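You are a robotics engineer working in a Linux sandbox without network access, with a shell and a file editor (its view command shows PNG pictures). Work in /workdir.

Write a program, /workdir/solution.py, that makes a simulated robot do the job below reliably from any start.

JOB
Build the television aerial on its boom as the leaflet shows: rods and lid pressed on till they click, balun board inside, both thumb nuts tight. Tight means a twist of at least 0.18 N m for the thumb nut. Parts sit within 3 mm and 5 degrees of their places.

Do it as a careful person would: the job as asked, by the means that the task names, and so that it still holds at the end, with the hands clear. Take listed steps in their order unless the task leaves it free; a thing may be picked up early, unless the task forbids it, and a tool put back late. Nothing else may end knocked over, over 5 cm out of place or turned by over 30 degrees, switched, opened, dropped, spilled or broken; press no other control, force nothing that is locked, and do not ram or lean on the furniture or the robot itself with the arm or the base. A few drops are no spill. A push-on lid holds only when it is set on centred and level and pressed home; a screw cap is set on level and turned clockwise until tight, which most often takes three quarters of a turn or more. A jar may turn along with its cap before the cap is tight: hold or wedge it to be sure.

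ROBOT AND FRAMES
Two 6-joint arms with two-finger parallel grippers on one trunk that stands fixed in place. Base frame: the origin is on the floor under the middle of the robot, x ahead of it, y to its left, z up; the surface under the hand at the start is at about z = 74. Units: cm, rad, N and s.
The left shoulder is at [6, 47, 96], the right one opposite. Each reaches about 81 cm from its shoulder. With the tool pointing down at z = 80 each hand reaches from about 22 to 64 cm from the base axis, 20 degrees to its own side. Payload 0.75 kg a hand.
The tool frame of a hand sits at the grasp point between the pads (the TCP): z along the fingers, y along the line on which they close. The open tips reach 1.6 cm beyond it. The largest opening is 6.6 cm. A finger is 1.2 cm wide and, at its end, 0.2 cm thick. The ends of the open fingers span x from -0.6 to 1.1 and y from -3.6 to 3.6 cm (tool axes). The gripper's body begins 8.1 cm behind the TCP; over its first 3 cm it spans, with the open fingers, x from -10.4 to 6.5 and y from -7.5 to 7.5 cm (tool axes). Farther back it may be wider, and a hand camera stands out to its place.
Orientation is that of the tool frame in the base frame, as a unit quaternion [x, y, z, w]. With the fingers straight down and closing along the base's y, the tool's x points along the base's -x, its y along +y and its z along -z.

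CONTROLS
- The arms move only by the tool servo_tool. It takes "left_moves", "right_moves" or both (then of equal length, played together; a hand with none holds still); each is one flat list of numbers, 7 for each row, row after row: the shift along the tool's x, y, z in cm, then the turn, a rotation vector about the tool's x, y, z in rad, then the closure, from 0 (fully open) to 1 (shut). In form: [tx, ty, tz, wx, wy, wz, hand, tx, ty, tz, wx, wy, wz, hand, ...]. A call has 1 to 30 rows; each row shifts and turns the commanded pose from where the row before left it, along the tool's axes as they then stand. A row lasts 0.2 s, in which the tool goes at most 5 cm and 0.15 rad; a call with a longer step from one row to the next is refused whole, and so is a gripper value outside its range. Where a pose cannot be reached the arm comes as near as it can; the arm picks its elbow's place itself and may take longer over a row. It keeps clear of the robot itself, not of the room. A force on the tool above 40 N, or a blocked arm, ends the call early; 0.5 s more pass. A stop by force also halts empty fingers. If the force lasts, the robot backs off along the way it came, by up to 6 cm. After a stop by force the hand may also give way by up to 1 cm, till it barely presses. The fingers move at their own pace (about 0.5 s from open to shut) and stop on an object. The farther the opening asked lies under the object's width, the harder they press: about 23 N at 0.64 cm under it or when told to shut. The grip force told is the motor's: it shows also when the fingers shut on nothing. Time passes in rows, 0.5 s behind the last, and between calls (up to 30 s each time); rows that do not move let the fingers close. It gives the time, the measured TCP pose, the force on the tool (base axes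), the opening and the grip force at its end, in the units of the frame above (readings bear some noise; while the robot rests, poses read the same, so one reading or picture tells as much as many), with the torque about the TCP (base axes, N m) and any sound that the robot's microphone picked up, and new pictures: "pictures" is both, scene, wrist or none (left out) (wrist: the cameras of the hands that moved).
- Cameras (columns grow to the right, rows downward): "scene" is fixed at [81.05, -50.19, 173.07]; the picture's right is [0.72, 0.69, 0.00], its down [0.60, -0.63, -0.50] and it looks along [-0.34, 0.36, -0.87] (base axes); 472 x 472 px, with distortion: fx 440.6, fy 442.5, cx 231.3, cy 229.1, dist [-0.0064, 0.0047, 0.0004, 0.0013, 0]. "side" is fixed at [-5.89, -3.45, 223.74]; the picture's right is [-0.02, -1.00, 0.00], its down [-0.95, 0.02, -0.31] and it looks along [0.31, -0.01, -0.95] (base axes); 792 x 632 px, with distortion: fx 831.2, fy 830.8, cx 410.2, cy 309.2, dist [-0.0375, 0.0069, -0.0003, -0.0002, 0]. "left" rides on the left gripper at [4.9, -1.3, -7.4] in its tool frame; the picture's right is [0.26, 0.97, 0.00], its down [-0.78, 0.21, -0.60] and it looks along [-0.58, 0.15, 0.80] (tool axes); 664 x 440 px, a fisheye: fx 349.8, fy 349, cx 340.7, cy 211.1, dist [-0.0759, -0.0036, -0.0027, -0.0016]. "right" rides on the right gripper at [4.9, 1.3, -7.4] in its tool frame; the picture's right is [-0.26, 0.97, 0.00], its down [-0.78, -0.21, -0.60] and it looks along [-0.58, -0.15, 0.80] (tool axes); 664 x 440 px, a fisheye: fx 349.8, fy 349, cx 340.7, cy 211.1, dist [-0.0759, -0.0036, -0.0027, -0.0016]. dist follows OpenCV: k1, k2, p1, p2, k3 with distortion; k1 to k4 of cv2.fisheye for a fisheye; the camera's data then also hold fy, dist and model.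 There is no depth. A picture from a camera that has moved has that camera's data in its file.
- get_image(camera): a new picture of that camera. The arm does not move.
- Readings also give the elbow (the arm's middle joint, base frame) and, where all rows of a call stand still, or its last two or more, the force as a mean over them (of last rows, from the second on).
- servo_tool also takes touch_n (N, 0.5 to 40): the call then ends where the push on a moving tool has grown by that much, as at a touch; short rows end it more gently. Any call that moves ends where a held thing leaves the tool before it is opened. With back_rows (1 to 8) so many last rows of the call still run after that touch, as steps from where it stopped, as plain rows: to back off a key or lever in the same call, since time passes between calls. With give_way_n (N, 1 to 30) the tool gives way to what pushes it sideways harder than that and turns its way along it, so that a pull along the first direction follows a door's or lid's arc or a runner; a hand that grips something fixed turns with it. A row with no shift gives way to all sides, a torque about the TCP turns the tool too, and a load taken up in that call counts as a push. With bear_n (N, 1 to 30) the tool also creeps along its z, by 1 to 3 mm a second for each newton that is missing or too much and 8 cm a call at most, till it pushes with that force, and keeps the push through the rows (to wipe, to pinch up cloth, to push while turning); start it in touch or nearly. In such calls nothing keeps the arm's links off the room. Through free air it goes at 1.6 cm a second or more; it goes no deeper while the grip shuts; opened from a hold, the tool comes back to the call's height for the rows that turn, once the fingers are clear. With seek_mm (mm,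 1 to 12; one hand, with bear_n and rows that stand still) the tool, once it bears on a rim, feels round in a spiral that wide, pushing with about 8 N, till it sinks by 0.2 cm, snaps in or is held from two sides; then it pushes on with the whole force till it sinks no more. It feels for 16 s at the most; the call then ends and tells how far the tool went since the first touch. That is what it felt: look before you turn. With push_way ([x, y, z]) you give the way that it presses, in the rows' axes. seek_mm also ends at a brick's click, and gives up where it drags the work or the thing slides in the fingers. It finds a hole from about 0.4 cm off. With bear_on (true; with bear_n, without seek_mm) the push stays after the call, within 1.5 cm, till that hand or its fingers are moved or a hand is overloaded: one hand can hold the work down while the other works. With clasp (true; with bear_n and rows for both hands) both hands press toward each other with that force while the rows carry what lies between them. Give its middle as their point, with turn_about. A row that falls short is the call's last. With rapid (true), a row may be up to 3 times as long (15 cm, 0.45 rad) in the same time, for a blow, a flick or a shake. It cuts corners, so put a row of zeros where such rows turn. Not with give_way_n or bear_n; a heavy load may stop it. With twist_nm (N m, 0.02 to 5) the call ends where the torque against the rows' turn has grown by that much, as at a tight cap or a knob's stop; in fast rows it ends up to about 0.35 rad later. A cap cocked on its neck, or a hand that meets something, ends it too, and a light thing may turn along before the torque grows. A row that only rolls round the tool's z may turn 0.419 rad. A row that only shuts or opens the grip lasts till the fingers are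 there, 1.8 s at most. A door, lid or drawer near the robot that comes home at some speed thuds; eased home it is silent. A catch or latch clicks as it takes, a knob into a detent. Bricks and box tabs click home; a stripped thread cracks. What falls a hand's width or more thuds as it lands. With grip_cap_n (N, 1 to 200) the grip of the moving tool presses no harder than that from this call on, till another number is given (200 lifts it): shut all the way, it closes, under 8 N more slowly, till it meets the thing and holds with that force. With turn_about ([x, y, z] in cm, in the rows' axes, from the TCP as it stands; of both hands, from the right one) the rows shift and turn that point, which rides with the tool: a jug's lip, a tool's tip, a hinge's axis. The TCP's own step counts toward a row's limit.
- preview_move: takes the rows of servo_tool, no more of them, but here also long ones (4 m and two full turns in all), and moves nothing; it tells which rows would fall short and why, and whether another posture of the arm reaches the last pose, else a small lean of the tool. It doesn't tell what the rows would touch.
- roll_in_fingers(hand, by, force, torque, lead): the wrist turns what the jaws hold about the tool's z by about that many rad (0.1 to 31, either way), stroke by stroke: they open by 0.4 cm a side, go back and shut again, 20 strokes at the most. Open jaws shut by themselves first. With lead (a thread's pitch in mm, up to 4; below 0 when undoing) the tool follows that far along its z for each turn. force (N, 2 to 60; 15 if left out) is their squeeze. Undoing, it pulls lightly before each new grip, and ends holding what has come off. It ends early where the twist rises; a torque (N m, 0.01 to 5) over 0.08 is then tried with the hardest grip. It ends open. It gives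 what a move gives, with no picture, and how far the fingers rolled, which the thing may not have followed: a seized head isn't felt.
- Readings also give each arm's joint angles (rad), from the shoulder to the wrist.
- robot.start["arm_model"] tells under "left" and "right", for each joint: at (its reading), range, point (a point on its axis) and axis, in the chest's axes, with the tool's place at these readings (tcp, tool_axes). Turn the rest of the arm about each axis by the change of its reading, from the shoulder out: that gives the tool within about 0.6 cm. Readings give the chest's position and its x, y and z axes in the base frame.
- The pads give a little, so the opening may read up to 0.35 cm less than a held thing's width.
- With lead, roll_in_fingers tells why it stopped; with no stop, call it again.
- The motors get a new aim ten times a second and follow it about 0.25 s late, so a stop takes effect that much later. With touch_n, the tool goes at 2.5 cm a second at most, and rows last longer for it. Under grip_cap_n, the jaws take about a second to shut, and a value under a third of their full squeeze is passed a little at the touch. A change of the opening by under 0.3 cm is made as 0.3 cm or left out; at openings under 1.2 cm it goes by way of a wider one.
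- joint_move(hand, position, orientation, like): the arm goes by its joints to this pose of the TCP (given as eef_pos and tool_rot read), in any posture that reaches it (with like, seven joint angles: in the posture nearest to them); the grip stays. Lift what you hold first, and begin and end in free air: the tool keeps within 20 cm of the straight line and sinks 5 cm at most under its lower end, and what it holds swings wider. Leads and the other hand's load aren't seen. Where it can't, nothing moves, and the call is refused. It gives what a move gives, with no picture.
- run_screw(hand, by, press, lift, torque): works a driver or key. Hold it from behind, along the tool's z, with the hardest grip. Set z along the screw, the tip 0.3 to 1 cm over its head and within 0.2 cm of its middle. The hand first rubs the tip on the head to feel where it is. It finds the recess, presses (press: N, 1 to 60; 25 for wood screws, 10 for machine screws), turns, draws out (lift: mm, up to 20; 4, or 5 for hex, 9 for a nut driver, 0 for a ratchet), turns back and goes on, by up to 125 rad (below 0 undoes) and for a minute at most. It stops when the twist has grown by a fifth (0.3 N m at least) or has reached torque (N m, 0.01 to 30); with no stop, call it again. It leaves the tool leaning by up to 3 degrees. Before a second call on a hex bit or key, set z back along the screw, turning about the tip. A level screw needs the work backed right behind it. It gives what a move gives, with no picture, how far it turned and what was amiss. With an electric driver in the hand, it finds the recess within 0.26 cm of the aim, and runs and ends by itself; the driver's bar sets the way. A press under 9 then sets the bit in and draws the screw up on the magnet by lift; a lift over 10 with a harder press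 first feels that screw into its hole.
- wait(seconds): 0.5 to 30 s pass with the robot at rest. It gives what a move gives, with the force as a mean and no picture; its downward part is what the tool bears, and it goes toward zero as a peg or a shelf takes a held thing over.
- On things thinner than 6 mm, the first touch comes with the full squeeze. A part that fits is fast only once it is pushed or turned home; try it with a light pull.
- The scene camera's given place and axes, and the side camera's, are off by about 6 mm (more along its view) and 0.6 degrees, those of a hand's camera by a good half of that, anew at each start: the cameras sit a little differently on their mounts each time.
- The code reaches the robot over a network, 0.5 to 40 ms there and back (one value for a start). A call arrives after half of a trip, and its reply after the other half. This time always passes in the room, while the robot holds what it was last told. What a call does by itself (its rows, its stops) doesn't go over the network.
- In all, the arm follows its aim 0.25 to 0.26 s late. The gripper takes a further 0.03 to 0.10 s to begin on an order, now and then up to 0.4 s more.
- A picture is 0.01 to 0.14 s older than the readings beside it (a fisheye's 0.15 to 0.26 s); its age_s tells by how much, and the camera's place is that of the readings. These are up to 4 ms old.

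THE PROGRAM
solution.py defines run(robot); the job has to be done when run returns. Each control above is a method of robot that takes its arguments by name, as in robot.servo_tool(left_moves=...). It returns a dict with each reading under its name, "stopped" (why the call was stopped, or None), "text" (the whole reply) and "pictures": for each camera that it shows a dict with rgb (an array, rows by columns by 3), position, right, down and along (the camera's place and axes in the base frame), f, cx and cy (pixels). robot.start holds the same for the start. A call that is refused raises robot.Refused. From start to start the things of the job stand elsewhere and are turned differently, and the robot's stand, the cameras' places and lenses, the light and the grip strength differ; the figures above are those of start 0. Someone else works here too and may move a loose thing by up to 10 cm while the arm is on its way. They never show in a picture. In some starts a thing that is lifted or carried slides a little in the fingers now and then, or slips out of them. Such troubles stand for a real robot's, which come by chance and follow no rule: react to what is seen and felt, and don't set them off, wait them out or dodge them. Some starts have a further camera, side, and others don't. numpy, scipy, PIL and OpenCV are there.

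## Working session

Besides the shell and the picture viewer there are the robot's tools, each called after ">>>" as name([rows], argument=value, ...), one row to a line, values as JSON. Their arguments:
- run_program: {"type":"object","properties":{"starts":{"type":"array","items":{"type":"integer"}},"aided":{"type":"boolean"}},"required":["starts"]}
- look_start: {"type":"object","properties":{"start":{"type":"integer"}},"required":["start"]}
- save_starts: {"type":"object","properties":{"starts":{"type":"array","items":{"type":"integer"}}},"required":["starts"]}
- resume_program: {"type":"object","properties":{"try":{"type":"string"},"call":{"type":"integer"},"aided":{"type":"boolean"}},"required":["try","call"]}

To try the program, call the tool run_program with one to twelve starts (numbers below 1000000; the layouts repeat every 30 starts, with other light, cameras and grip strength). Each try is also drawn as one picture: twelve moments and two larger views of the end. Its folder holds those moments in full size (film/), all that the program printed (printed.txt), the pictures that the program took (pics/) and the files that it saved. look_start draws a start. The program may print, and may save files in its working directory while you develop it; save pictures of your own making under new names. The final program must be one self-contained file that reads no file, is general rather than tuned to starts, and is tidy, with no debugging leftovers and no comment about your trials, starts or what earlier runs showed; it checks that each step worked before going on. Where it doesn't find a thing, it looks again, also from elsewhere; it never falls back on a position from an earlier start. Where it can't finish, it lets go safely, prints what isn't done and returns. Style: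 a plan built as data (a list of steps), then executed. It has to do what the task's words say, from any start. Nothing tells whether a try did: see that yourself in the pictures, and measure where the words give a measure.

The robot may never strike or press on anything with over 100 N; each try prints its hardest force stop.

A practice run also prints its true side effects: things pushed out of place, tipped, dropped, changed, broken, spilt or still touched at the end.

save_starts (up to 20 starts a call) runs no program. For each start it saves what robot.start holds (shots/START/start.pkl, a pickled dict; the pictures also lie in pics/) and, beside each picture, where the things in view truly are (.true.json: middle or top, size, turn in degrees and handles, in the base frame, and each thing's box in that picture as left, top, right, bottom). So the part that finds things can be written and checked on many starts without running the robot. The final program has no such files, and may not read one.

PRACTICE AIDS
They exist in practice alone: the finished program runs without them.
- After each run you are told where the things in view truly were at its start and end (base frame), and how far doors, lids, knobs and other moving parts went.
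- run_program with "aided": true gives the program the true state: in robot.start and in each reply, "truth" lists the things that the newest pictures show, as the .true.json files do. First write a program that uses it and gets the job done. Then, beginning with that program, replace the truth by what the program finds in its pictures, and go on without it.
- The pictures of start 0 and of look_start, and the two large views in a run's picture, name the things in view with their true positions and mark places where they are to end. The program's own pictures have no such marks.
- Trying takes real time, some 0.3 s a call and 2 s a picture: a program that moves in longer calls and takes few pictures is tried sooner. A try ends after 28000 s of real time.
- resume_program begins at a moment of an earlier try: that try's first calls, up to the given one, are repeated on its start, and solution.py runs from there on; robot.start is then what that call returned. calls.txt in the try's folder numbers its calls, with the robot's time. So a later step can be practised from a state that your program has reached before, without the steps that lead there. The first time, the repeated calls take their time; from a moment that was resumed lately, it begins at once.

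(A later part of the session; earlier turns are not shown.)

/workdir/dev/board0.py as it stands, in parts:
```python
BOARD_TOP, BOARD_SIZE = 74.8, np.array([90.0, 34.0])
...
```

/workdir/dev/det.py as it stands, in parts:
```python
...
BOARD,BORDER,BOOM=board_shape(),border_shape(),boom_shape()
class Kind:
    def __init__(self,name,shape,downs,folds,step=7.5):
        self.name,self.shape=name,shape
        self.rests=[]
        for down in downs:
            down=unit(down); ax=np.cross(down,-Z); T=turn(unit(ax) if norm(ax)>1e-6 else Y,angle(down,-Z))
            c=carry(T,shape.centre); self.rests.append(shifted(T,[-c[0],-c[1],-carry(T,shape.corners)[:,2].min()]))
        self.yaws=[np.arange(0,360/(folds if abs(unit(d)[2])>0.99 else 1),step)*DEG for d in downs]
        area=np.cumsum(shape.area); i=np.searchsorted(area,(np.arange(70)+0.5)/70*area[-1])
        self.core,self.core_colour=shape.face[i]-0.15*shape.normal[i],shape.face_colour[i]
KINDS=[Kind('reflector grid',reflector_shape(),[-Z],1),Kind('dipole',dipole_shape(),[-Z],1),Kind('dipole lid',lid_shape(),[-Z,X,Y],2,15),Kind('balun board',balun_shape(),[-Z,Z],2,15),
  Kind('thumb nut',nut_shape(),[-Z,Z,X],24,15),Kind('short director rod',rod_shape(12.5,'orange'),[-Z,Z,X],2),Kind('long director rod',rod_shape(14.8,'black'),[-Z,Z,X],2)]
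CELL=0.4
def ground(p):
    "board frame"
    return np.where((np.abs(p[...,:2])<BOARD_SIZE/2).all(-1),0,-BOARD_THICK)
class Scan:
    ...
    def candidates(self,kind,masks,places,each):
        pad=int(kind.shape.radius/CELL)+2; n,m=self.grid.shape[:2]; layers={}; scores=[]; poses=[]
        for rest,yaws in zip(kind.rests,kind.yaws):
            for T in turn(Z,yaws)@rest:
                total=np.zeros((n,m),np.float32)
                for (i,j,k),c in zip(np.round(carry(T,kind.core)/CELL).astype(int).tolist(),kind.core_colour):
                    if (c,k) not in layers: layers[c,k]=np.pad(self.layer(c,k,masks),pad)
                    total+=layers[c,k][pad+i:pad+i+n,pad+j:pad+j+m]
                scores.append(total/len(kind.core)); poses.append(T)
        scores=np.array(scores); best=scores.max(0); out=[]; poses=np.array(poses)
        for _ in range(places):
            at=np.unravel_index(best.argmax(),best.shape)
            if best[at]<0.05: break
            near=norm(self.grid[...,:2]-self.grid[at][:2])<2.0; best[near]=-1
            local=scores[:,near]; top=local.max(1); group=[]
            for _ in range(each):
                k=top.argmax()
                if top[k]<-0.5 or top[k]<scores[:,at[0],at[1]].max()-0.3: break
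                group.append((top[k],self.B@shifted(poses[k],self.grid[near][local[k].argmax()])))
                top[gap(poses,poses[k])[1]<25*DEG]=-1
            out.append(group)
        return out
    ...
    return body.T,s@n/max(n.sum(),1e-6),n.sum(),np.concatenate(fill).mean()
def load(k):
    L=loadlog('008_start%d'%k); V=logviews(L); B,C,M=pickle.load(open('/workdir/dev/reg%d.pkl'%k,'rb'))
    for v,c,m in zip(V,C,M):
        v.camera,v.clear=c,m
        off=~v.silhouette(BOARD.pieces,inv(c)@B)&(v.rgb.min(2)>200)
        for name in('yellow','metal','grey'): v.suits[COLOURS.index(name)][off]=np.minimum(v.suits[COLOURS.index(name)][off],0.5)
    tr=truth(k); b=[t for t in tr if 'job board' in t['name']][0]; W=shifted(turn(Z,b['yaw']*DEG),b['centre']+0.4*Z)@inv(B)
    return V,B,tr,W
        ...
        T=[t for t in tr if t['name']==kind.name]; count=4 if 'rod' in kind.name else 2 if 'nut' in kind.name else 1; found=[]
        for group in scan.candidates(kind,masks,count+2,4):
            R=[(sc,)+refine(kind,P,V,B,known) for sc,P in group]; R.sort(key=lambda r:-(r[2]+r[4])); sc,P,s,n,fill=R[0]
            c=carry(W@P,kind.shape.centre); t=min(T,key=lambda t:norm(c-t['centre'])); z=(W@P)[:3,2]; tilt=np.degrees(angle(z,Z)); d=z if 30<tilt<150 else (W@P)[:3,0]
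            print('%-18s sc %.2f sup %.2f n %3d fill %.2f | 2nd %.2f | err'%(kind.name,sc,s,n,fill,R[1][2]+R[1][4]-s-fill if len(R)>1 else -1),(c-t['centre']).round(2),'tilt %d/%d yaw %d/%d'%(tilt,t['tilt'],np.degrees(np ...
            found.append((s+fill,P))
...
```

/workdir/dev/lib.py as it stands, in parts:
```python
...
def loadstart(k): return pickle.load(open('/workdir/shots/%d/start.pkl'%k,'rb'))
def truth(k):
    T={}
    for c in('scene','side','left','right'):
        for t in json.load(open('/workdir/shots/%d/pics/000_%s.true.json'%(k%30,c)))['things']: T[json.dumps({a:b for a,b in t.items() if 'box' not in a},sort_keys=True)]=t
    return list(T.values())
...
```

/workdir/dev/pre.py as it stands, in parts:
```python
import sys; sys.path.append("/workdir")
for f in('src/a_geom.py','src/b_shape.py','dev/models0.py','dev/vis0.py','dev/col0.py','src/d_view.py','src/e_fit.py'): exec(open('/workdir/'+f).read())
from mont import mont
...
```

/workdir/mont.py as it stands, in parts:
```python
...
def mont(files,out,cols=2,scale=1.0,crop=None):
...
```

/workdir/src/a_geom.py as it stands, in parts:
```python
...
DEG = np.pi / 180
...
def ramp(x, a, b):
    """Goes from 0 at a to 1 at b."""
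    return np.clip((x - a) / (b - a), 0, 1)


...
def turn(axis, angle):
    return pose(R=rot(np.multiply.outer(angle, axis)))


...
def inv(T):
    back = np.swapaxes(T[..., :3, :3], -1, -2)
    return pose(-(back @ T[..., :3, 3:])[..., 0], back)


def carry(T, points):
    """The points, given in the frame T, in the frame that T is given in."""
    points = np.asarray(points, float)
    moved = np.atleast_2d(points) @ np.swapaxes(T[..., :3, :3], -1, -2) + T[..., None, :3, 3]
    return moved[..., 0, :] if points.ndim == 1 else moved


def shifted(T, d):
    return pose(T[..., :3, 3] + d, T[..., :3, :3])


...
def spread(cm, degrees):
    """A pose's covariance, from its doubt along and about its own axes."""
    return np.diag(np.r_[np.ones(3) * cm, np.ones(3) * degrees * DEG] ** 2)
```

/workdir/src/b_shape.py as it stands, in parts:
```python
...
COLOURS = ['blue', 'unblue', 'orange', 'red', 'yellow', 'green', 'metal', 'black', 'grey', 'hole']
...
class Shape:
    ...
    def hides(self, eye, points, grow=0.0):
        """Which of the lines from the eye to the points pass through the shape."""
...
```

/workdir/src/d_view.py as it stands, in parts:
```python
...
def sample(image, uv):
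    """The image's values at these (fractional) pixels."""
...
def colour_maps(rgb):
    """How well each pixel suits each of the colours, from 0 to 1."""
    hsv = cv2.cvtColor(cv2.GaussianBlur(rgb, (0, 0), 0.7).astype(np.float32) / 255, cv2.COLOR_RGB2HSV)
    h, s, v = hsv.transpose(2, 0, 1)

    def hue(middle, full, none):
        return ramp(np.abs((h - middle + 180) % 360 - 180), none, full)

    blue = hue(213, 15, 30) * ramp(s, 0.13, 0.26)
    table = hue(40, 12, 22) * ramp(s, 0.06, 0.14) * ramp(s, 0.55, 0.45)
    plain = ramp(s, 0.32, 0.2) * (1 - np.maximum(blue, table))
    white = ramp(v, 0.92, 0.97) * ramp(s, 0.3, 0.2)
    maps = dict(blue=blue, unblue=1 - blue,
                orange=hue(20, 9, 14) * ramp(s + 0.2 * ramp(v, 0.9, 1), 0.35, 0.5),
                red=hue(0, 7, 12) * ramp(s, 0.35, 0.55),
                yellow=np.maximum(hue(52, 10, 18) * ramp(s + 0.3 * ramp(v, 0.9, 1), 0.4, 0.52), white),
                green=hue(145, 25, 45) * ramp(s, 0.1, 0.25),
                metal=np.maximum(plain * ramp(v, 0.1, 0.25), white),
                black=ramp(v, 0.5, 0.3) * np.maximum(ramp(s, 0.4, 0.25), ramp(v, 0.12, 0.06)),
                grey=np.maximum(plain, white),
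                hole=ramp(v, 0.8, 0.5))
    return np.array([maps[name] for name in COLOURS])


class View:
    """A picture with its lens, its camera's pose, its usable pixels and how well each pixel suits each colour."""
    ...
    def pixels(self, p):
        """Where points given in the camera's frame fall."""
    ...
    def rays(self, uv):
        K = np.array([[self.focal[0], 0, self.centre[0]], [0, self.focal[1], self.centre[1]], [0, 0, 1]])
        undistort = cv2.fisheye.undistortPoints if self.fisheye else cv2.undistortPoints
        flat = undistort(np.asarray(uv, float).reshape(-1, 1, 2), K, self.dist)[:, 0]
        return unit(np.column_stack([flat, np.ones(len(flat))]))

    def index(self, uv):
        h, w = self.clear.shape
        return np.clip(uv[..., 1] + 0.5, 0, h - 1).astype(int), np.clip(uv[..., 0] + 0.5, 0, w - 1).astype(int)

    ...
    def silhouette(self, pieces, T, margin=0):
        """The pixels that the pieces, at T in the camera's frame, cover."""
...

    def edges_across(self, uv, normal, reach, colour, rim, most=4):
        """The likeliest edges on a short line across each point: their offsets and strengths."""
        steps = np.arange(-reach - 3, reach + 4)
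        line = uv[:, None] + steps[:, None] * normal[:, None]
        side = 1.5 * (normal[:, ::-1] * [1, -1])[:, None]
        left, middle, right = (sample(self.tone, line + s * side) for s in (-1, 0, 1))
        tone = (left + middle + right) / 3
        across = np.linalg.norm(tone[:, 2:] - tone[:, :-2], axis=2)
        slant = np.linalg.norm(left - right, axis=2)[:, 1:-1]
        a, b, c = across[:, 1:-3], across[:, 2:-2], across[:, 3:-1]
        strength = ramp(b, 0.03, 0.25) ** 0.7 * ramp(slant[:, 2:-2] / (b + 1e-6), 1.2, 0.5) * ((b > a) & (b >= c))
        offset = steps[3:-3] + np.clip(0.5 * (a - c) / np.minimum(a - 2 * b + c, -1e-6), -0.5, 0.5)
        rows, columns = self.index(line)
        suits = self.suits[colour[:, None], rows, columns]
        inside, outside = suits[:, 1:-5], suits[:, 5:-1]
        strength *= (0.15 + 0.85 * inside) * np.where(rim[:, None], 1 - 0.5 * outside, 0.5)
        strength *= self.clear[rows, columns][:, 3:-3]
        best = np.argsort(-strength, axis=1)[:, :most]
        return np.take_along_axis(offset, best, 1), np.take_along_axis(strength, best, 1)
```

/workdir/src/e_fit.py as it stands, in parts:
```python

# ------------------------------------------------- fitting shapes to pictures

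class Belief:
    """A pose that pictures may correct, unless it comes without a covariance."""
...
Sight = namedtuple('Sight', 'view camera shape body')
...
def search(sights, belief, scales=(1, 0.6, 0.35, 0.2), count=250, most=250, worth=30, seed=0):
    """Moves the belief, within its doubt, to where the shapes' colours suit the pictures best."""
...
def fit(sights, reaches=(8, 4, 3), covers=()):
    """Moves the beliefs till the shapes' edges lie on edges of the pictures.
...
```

View /workdir/pics/m.png

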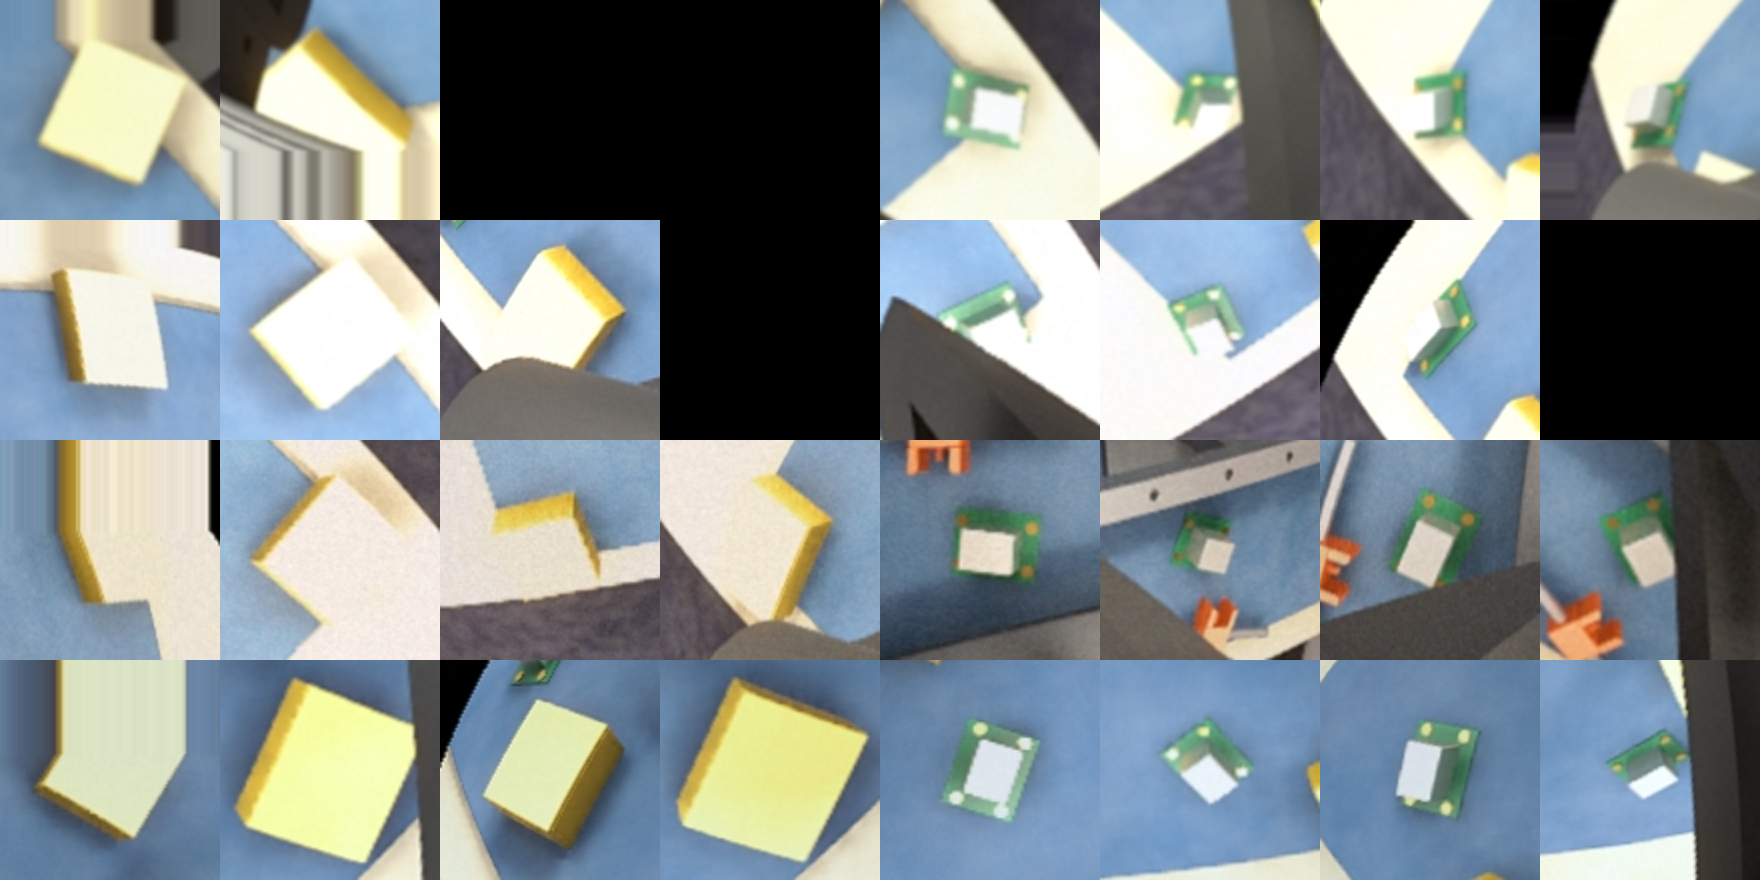

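```bash
cd /workdir && python3 - <<'E'
s=open('src/d_view.py').read()
s=s.replace("""    white = ramp(v, 0.92, 0.97) * ramp(s, 0.3, 0.2)
""","""    white = ramp(v, 0.72, 0.85) * ramp(s, 0.32, 0.2) * (1 - blue) * (1 - table * ramp(v, 0.97, 0.9))
""")
s=s.replace("yellow=np.maximum(hue(52, 10, 18) * ramp(s + 0.3 * ramp(v, 0.9, 1), 0.4, 0.52), white),","yellow=np.maximum(hue(54, 12, 20) * ramp(s + 0.2 * ramp(h, 48, 56) * ramp(v, 0.8, 0.9), 0.4, 0.52), 0.7 * white),")
s=s.replace("""    def edges_across(""","""    def discount(self, ground, size):
        \"\"\"Makes a plain colour count for nothing where wide patches of it lie outside this ground.\"\"\"
        kernel = np.ones((size | 1,) * 2, np.uint8)
        for name in ('yellow', 'metal', 'black', 'grey'):
            suits = self.suits[COLOURS.index(name)]
            wide = cv2.morphologyEx(cv2.blur(suits.astype(np.float32), (5, 5)), cv2.MORPH_OPEN, kernel)
            suits -= suits * (suits < 0.75 if name == 'yellow' else 1) * wide / 2 * ~ground

    def edges_across(""")
open('src/d_view.py','w').write(s)
s=open('dev/det.py').read()
s=s.replace("""        area=np.cumsum(shape.area); i=np.searchsorted(area,(np.arange(70)+0.5)/70*area[-1])
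        self.core,self.core_colour=shape.face[i]-0.15*shape.normal[i],shape.face_colour[i]
""","""        self.cores=[]
        for T in self.rests:
            area=np.cumsum(shape.area*np.maximum(shape.normal@T[2,:3]+0.4,0)*~shape.hides(shape.centre+200*T[2,:3],shape.face+0.1*shape.normal)); i=np.searchsorted(area,(np.arange(60)+0.5)/60*area[-1])
            self.cores.append((shape.face[i]-0.1*shape.normal[i],shape.face_colour[i]))
""")
s=s.replace("for rest,yaws in zip(kind.rests,kind.yaws):","for rest,yaws,(core,colours) in zip(kind.rests,kind.yaws,kind.cores):").replace("carry(T,kind.core)/CELL).astype(int).tolist(),kind.core_colour)","carry(T,core)/CELL).astype(int).tolist(),colours)").replace("len(kind.core)","len(core)")
s=s.replace("""        off=~v.silhouette(BOARD.pieces,inv(c)@B)&(v.rgb.min(2)>200)
        for name in('yellow','metal','grey'): v.suits[COLOURS.index(name)][off]=np.minimum(v.suits[COLOURS.index(name)][off],0.5)
""","""        v.discount(board_mask(v,B),int(3.2*v.focal[0]/(c[2,3]-BOARD_TOP)))
""")
s=s.replace("def load(k):","""def board_mask(v,B):
    h,w=v.clear.shape; r=v.rays(np.stack(np.meshgrid(np.arange(0,w,2),np.arange(0,h,2)),-1)); T=inv(B)@v.camera; d=r@T[:3,:3].T
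    p=T[:3,3]-d*T[2,3]/np.minimum(d[:,2:],-1e-3)
    return cv2.resize((np.abs(p[:,:2])<BOARD_SIZE/2).all(1).reshape(-(-h//2),-1).astype(np.uint8),(w,h))>0
def load(k):""")
s=s.replace("kind,masks,count+2,4)","kind,masks,count+3,8)").replace("if best[at]<0.05","if best[at]<-0.1")
s=s.replace("print('%-18s","if s>0.3 or sc>0.3: print('%-18s")
s=s.replace("<2.0; best[near]=-1","<2.8; best[near]=-1")
open('dev/det.py','w').write(s)
E
export OMP_NUM_THREADS=1; python3 dev/det.py 3 6 7 0
```

```text
reflector grid     sc 0.70 sup 0.65 n 929 fill 0.86 | 2nd -1.00 | err [-0.    0.17  0.12] tilt 0/0 yaw -89/-90
reflector grid     sc 0.52 sup 0.62 n 943 fill 0.77 | 2nd -0.38 | err [-0.02  3.88  0.11] tilt 0/0 yaw 90/-90
reflector grid     sc 0.58 sup 0.65 n 927 fill 0.86 | 2nd -0.70 | err [-0.    0.17  0.12] tilt 0/0 yaw -89/-90
dipole             sc 0.83 sup 0.77 n 686 fill 0.98 | 2nd -1.00 | err [0.02 0.1  0.09] tilt 0/0 yaw 76/76
dipole             sc 0.55 sup 0.77 n 686 fill 0.98 | 2nd -0.33 | err [0.02 0.1  0.09] tilt 0/0 yaw 76/76
dipole             sc 0.80 sup 0.77 n 686 fill 0.98 | 2nd -0.83 | err [0.02 0.1  0.09] tilt 0/0 yaw 76/76
dipole             sc 0.80 sup 0.77 n 686 fill 0.98 | 2nd -0.76 | err [0.02 0.1  0.09] tilt 0/0 yaw 76/76
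dipole lid         sc 0.27 sup 0.75 n 116 fill 0.64 | 2nd -0.31 | err [-0.03  0.15 -0.01] tilt 2/0 yaw -65/-65
dipole lid         sc 0.25 sup 0.43 n  87 fill 0.63 | 2nd -0.13 | err [ 0.43 -0.93  1.23] tilt 91/0 yaw 114/-65
dipole lid         sc 0.27 sup 0.75 n 116 fill 0.64 | 2nd -0.35 | err [-0.03  0.15 -0.01] tilt 2/0 yaw -65/-65
dipole lid         sc 0.24 sup 0.75 n 117 fill 0.64 | 2nd -0.35 | err [-0.03  0.14 -0.01] tilt 2/0 yaw -65/-65
balun board        sc 0.16 sup 0.61 n 119 fill 0.57 | 2nd -0.17 | err [-0.08  0.13 -0.09] tilt 1/0 yaw 40/-140
thumb nut          sc 0.68 sup 0.75 n  82 fill 0.75 | 2nd -0.18 | err [-0.01 -0.02  0.03] tilt 88/90 yaw -112/39
thumb nut          sc 0.66 sup 0.63 n 100 fill 0.82 | 2nd -0.12 | err [-0.08  0.04  0.  ] tilt 90/90 yaw 7/174
thumb nut          sc 0.55 sup 0.62 n 100 fill 0.81 | 2nd -0.10 | err [-0.08  0.05 -0.  ] tilt 90/90 yaw 7/174
short director rod sc 0.74 sup 0.79 n 238 fill 0.89 | 2nd -0.32 | err [-0.01  0.04  0.06] tilt 89/90 yaw -170/-174
short director rod sc 0.62 sup 0.85 n 212 fill 0.87 | 2nd -0.27 | err [-0.04  0.07  0.03] tilt 88/90 yaw -137/-141
short director rod sc 0.45 sup 0.79 n 175 fill 0.70 | 2nd -0.16 | err [-0.04  0.08  0.08] tilt 90/90 yaw 25/22
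short director rod sc 0.44 sup 0.66 n 155 fill 0.81 | 2nd -0.46 | err [ 0.04 -0.08  0.05] tilt 79/78 yaw 127/-90
short director rod sc 0.08 sup 0.35 n  38 fill 0.37 | 2nd -0.14 | err [-3.29 17.65  0.1 ] tilt 89/90 yaw 179/22
long director rod  sc 0.78 sup 0.83 n 197 fill 0.91 | 2nd -0.49 | err [ 0.13 -0.    0.06] tilt 0/0 yaw 0/0
long director rod  sc 0.76 sup 0.76 n 156 fill 0.88 | 2nd -1.00 | err [ 0.02 -0.09  0.09] tilt 0/0 yaw -90/90
long director rod  sc 0.72 sup 0.82 n 279 fill 0.92 | 2nd -0.27 | err [0.01 0.01 0.06] tilt 89/90 yaw -12/-16
long director rod  sc 0.68 sup 0.84 n 278 fill 0.93 | 2nd -0.30 | err [0.04 0.09 0.01] tilt 89/90 yaw 4/1
long director rod  sc 0.36 sup 0.14 n 109 fill 0.65 | 2nd -0.03 | err [-31.66   0.41  -0.14] tilt 179/90 yaw 170/-16
long director rod  sc 0.28 sup 0.31 n 125 fill 0.48 | 2nd -0.00 | err [-31.33   1.58  -0.85] tilt 90/90 yaw 0/-16
time 7.8900721073150635
reflector grid     sc 0.71 sup 0.67 n 780 fill 0.82 | 2nd -1.00 | err [-0.02  0.14  0.11] tilt 0/0 yaw -90/-90
reflector grid     sc 0.57 sup 0.64 n 787 fill 0.70 | 2nd -1.00 | err [-0.05  3.85  0.11] tilt 0/0 yaw 89/-90
dipole             sc 0.69 sup 0.77 n 802 fill 0.83 | 2nd -0.16 | err [0.05 0.11 0.09] tilt 1/0 yaw -90/-90
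dipole             sc 0.51 sup 0.77 n 802 fill 0.83 | 2nd -0.17 | err [0.05 0.11 0.08] tilt 1/0 yaw -90/-90
dipole             sc 0.61 sup 0.77 n 802 fill 0.83 | 2nd -0.17 | err [0.05 0.11 0.09] tilt 1/0 yaw -90/-90
dipole             sc 0.55 sup 0.77 n 802 fill 0.83 | 2nd -0.69 | err [0.06 0.11 0.08] tilt 1/0 yaw -90/-90
dipole lid         sc 0.28 sup 0.43 n  27 fill 0.68 | 2nd -0.01 | err [ -3.5  -13.1    0.57] tilt 92/0 yaw 0/-85
dipole lid         sc 0.25 sup 0.37 n  30 fill 0.68 | 2nd -0.00 | err [ -3.4  -14.77   0.84] tilt 93/0 yaw 0/-85
dipole lid         sc 0.28 sup 0.43 n  27 fill 0.68 | 2nd -0.01 | err [ -3.5  -13.1    0.57] tilt 92/0 yaw 0/-85
dipole lid         sc -0.06 sup 0.64 n 170 fill 0.49 | 2nd -0.14 | err [ 0.01  0.13 -0.08] tilt 1/0 yaw 93/-85
balun board        sc 0.09 sup 0.76 n 177 fill 0.55 | 2nd -0.02 | err [-0.05  0.04 -0.05] tilt 0/0 yaw -22/158
thumb nut          sc 0.67 sup 0.82 n  86 fill 0.84 | 2nd -0.52 | err [-0.05 -0.07 -0.06] tilt 0/0 yaw -89/90
thumb nut          sc 0.58 sup 0.73 n  83 fill 0.68 | 2nd -0.33 | err [-0.05 -0.17 -0.05] tilt 98/99 yaw -105/-14
short director rod sc 0.72 sup 0.86 n 211 fill 0.91 | 2nd -0.01 | err [-0.04 -0.12  0.09] tilt 0/0 yaw -90/90
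short director rod sc 0.66 sup 0.79 n 103 fill 0.91 | 2nd -0.25 | err [-0.06 -0.13  0.07] tilt 88/90 yaw 127/124
short director rod sc 0.49 sup 0.85 n 233 fill 0.73 | 2nd -0.15 | err [-0.11 -0.01  0.  ] tilt 90/90 yaw -5/-9
short director rod sc 0.22 sup 0.85 n 264 fill 0.69 | 2nd -0.36 | err [-0.05  0.03 -0.  ] tilt 89/90 yaw 162/159
short director rod sc 0.09 sup 0.35 n 154 fill 0.20 | 2nd -0.16 | err [19.08 23.01  0.54] tilt 0/90 yaw -89/159
long director rod  sc 0.64 sup 0.87 n 276 fill 0.90 | 2nd -0.17 | err [0.08 0.03 0.09] tilt 90/90 yaw -166/-170
long director rod  sc 0.63 sup 0.88 n 284 fill 0.90 | 2nd -0.56 | err [0.08 0.08 0.14] tilt 0/0 yaw 0/0
long director rod  sc 0.62 sup 0.85 n 301 fill 0.84 | 2nd -0.17 | err [ 0.15 -0.05  0.04] tilt 90/90 yaw -145/-149
long director rod  sc 0.41 sup 0.66 n 123 fill 0.74 | 2nd -0.15 | err [ 0.03 -0.3  -0.03] tilt 83/77 yaw 64/-90
long director rod  sc -0.12 sup 0.31 n 165 fill 0.41 | 2nd -0.04 | err [-22.04   5.61   0.95] tilt 0/77 yaw 89/-90
long director rod  sc 0.05 sup 0.54 n  79 fill 0.69 | 2nd -0.23 | err [-11.23  12.84   0.18] tilt 90/77 yaw 89/-90
time 7.709728240966797
reflector grid     sc 0.76 sup 0.67 n 989 fill 0.82 | 2nd -1.00 | err [-0.04  0.12 -0.02] tilt 0/0 yaw -90/-90
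reflector grid     sc 0.52 sup 0.60 n 1022 fill 0.73 | 2nd -1.00 | err [-0.06  3.83  0.01] tilt 0/0 yaw 89/-90
dipole             sc 0.64 sup 0.75 n 588 fill 0.96 | 2nd -0.20 | err [0.06 0.09 0.1 ] tilt 0/0 yaw 100/101
dipole             sc 0.56 sup 0.75 n 588 fill 0.96 | 2nd -0.20 | err [0.06 0.09 0.1 ] tilt 0/0 yaw 100/101
dipole lid         sc 0.28 sup 0.86 n 145 fill 0.63 | 2nd -0.36 | err [-0.03  0.15 -0.13] tilt 1/0 yaw -91/89
dipole lid         sc 0.25 sup 0.86 n 145 fill 0.63 | 2nd -0.04 | err [-0.04  0.15 -0.14] tilt 0/0 yaw -91/89
dipole lid         sc 0.25 sup 0.86 n 145 fill 0.63 | 2nd -0.72 | err [-0.04  0.15 -0.14] tilt 0/0 yaw -91/89
dipole lid         sc 0.04 sup 0.57 n  44 fill 0.49 | 2nd -0.17 | err [-3.32 -9.37  0.4 ] tilt 89/0 yaw 179/89
balun board        sc 0.28 sup 0.71 n 136 fill 0.59 | 2nd -0.00 | err [-0.09  0.16 -0.23] tilt 3/0 yaw -103/74
balun board        sc 0.00 sup 0.66 n   4 fill 0.00 | 2nd -0.26 | err [-3.7  -9.41 -0.8 ] tilt 0/0 yaw 0/74
thumb nut          sc 0.65 sup 0.76 n  79 fill 0.81 | 2nd -0.28 | err [-0.1  -0.08 -0.14] tilt 90/90 yaw -137/37
thumb nut          sc 0.46 sup 0.68 n  77 fill 0.80 | 2nd -0.28 | err [-0.07 -0.07 -0.05] tilt 90/90 yaw 28/-61
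thumb nut          sc 0.00 sup 0.36 n  31 fill 0.00 | 2nd -0.28 | err [22.03 72.51 -0.01] tilt 90/90 yaw -89/37
thumb nut          sc 0.00 sup 0.36 n  30 fill 0.00 | 2nd -0.28 | err [22.02 72.47 -0.  ] tilt 89/90 yaw -89/37
short director rod sc 0.63 sup 0.86 n 130 fill 0.92 | 2nd -0.07 | err [-0.08 -0.05  0.13] tilt 89/90 yaw -80/-84
short director rod sc 0.55 sup 0.78 n 257 fill 0.78 | 2nd -0.22 | err [-0.03  0.02 -0.01] tilt 89/90 yaw 160/157
short director rod sc 0.50 sup 0.82 n 254 fill 0.82 | 2nd -0.29 | err [ 0.04 -0.05  0.02] tilt 89/90 yaw -161/-165
short director rod sc 0.08 sup 0.48 n  59 fill 0.48 | 2nd -0.15 | err [-2.87 13.34 -0.46] tilt 91/90 yaw -179/-94
short director rod sc 0.07 sup 0.39 n  59 fill 0.52 | 2nd -0.03 | err [-3.02 12.89 -0.34] tilt 89/90 yaw 177/-94
long director rod  sc 0.72 sup 0.81 n 227 fill 0.85 | 2nd -0.60 | err [0.14 0.06 0.08] tilt 0/0 yaw 0/0
long director rod  sc 0.64 sup 0.89 n 290 fill 0.83 | 2nd -0.21 | err [ 0.06 -0.11  0.03] tilt 89/90 yaw -174/-178
long director rod  sc 0.63 sup 0.80 n 204 fill 0.90 | 2nd -0.34 | err [0.14 0.15 0.06] tilt 0/0 yaw 0/0
long director rod  sc 0.56 sup 0.76 n 149 fill 0.85 | 2nd -0.24 | err [-0.09 -0.06  0.35] tilt 81/75 yaw 82/-90
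long director rod  sc 0.54 sup 0.75 n 149 fill 0.85 | 2nd -0.23 | err [-0.1  -0.06  0.36] tilt 81/75 yaw 82/-90
time 10.815063238143921
reflector grid     sc 0.68 sup 0.67 n 944 fill 0.91 | 2nd -1.00 | err [-0.03  0.17  0.06] tilt 0/0 yaw -90/-90
reflector grid     sc 0.56 sup 0.65 n 901 fill 0.88 | 2nd -0.04 | err [-0.03  3.87  0.1 ] tilt 0/0 yaw 89/-90
reflector grid     sc 0.49 sup 0.67 n 945 fill 0.91 | 2nd -0.61 | err [-0.04  0.18  0.06] tilt 0/0 yaw -90/-90
reflector grid     sc 0.48 sup 0.65 n 899 fill 0.88 | 2nd -0.64 | err [-0.03  3.88  0.1 ] tilt 0/0 yaw 89/-90
dipole             sc 0.71 sup 0.76 n 643 fill 0.93 | 2nd -1.00 | err [0.02 0.11 0.07] tilt 0/0 yaw 119/119
dipole             sc 0.52 sup 0.76 n 632 fill 0.93 | 2nd -0.28 | err [0.02 0.11 0.06] tilt 0/0 yaw 119/119
dipole             sc 0.68 sup 0.76 n 633 fill 0.93 | 2nd -0.66 | err [0.01 0.11 0.06] tilt 0/0 yaw 119/119
dipole             sc 0.68 sup 0.76 n 633 fill 0.93 | 2nd -0.29 | err [0.01 0.11 0.06] tilt 0/0 yaw 119/119
dipole lid         sc 0.21 sup 0.35 n  29 fill 0.65 | 2nd -0.09 | err [ 0.48 -0.16  1.6 ] tilt 89/0 yaw 24/21
dipole lid         sc 0.21 sup 0.35 n  29 fill 0.65 | 2nd -0.09 | err [ 0.48 -0.16  1.6 ] tilt 89/0 yaw 24/21
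dipole lid         sc 0.18 sup 0.36 n  29 fill 0.66 | 2nd -0.11 | err [ 0.51 -0.14  1.6 ] tilt 90/0 yaw 19/21
balun board        sc 0.36 sup 0.84 n 184 fill 0.69 | 2nd -0.45 | err [-0.03  0.07 -0.04] tilt 0/0 yaw -57/122
balun board        sc 0.03 sup 0.38 n  24 fill 0.46 | 2nd -0.39 | err [ -2.75 -10.35   0.  ] tilt 0/0 yaw -71/122
thumb nut          sc 0.75 sup 0.79 n 109 fill 0.93 | 2nd -0.06 | err [-0.06 -0.01 -0.07] tilt 89/90 yaw -114/64
thumb nut          sc 0.70 sup 0.69 n  89 fill 0.88 | 2nd -0.35 | err [-0.14 -0.02 -0.01] tilt 90/90 yaw 40/-141
short director rod sc 0.58 sup 0.81 n 216 fill 0.78 | 2nd -0.29 | err [-0.09 -0.01  0.09] tilt 91/90 yaw 69/65
short director rod sc 0.57 sup 0.78 n 242 fill 0.87 | 2nd -0.27 | err [-0.06  0.02 -0.08] tilt 90/90 yaw -92/-96
short director rod sc 0.54 sup 0.82 n 173 fill 0.89 | 2nd -0.31 | err [-0.08 -0.12 -0.03] tilt 87/90 yaw -172/-176
short director rod sc 0.28 sup 0.84 n  58 fill 0.89 | 2nd -0.10 | err [-0.03 -0.18 -0.05] tilt 91/90 yaw 92/88
long director rod  sc 0.79 sup 0.88 n 282 fill 0.92 | 2nd -0.35 | err [0.08 0.08 0.02] tilt 89/90 yaw -1/-5
long director rod  sc 0.75 sup 0.85 n 271 fill 0.94 | 2nd -0.65 | err [ 0.06 -0.11  0.12] tilt 0/0 yaw 0/0
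long director rod  sc 0.67 sup 0.88 n 258 fill 0.92 | 2nd -0.23 | err [ 0.18 -0.04 -0.03] tilt 90/90 yaw 146/143
long director rod  sc 0.41 sup 0.78 n 199 fill 0.75 | 2nd -0.18 | err [-0.04 -0.16  0.08] tilt 91/90 yaw 80/77
long director rod  sc 0.23 sup 0.42 n  81 fill 0.79 | 2nd -0.10 | err [-9.81 11.23  0.67] tilt 0/90 yaw -90/77
long director rod  sc 0.11 sup 0.40 n  66 fill 0.79 | 2nd -0.00 | err [-5.6  10.92  0.67] tilt 0/90 yaw 86/77
time 7.9426658153533936
```

```bash
cd /workdir && cat > /tmp/t.py <<'E'
__name__='x'; exec(open('/workdir/dev/det.py').read())
ims=[]
for k in (0,1,2,3,5,8,13,21):
    S=loadstart(k); b=[t for t in truth(k) if 'job board' in t['name']][0]; B=shifted(turn(Z,b['yaw']*DEG),b['centre']+0.4*Z)
    v=View(S['pictures']['side' if 'side' in S['pictures'] else 'scene']); cam=Belief(v.camera,spread(.8,.7)); body=Belief(B)
    search([Sight(v,cam,BORDER,body)],cam,most=400,worth=30); fit([Sight(v,cam,BOARD,body),Sight(v,cam,BOOM,body)],(4,3,3))
    x,y=np.meshgrid(np.arange(-65,65,.25),np.arange(60,-30,-.25)); p=np.stack([x,y,0*x-.8],-1)
    im=sample(v.rgb,v.pixels(carry(inv(cam.T)@B,p.reshape(-1,3)).reshape(p.shape)))[:,:,::-1].copy()
    for g in range(-60,61,10): cv2.line(im,(4*(g+65),0),(4*(g+65),360),(0,255,0) if g else (0,0,255),1)
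    for g in range(-20,61,10): cv2.line(im,(0,4*(60-g)),(520,4*(60-g)),(0,255,0) if g else (0,0,255),1)
    cv2.putText(im,'%d %s'%(k,carry(inv(B),cam.T[:3,3]).round()),(5,350),0,.6,(0,255,255),2); ims.append(im)
mont(ims,'/workdir/pics/m.png',3)
E
export OMP_NUM_THREADS=1; python3 /tmp/t.py
```

```text
(no output)
```

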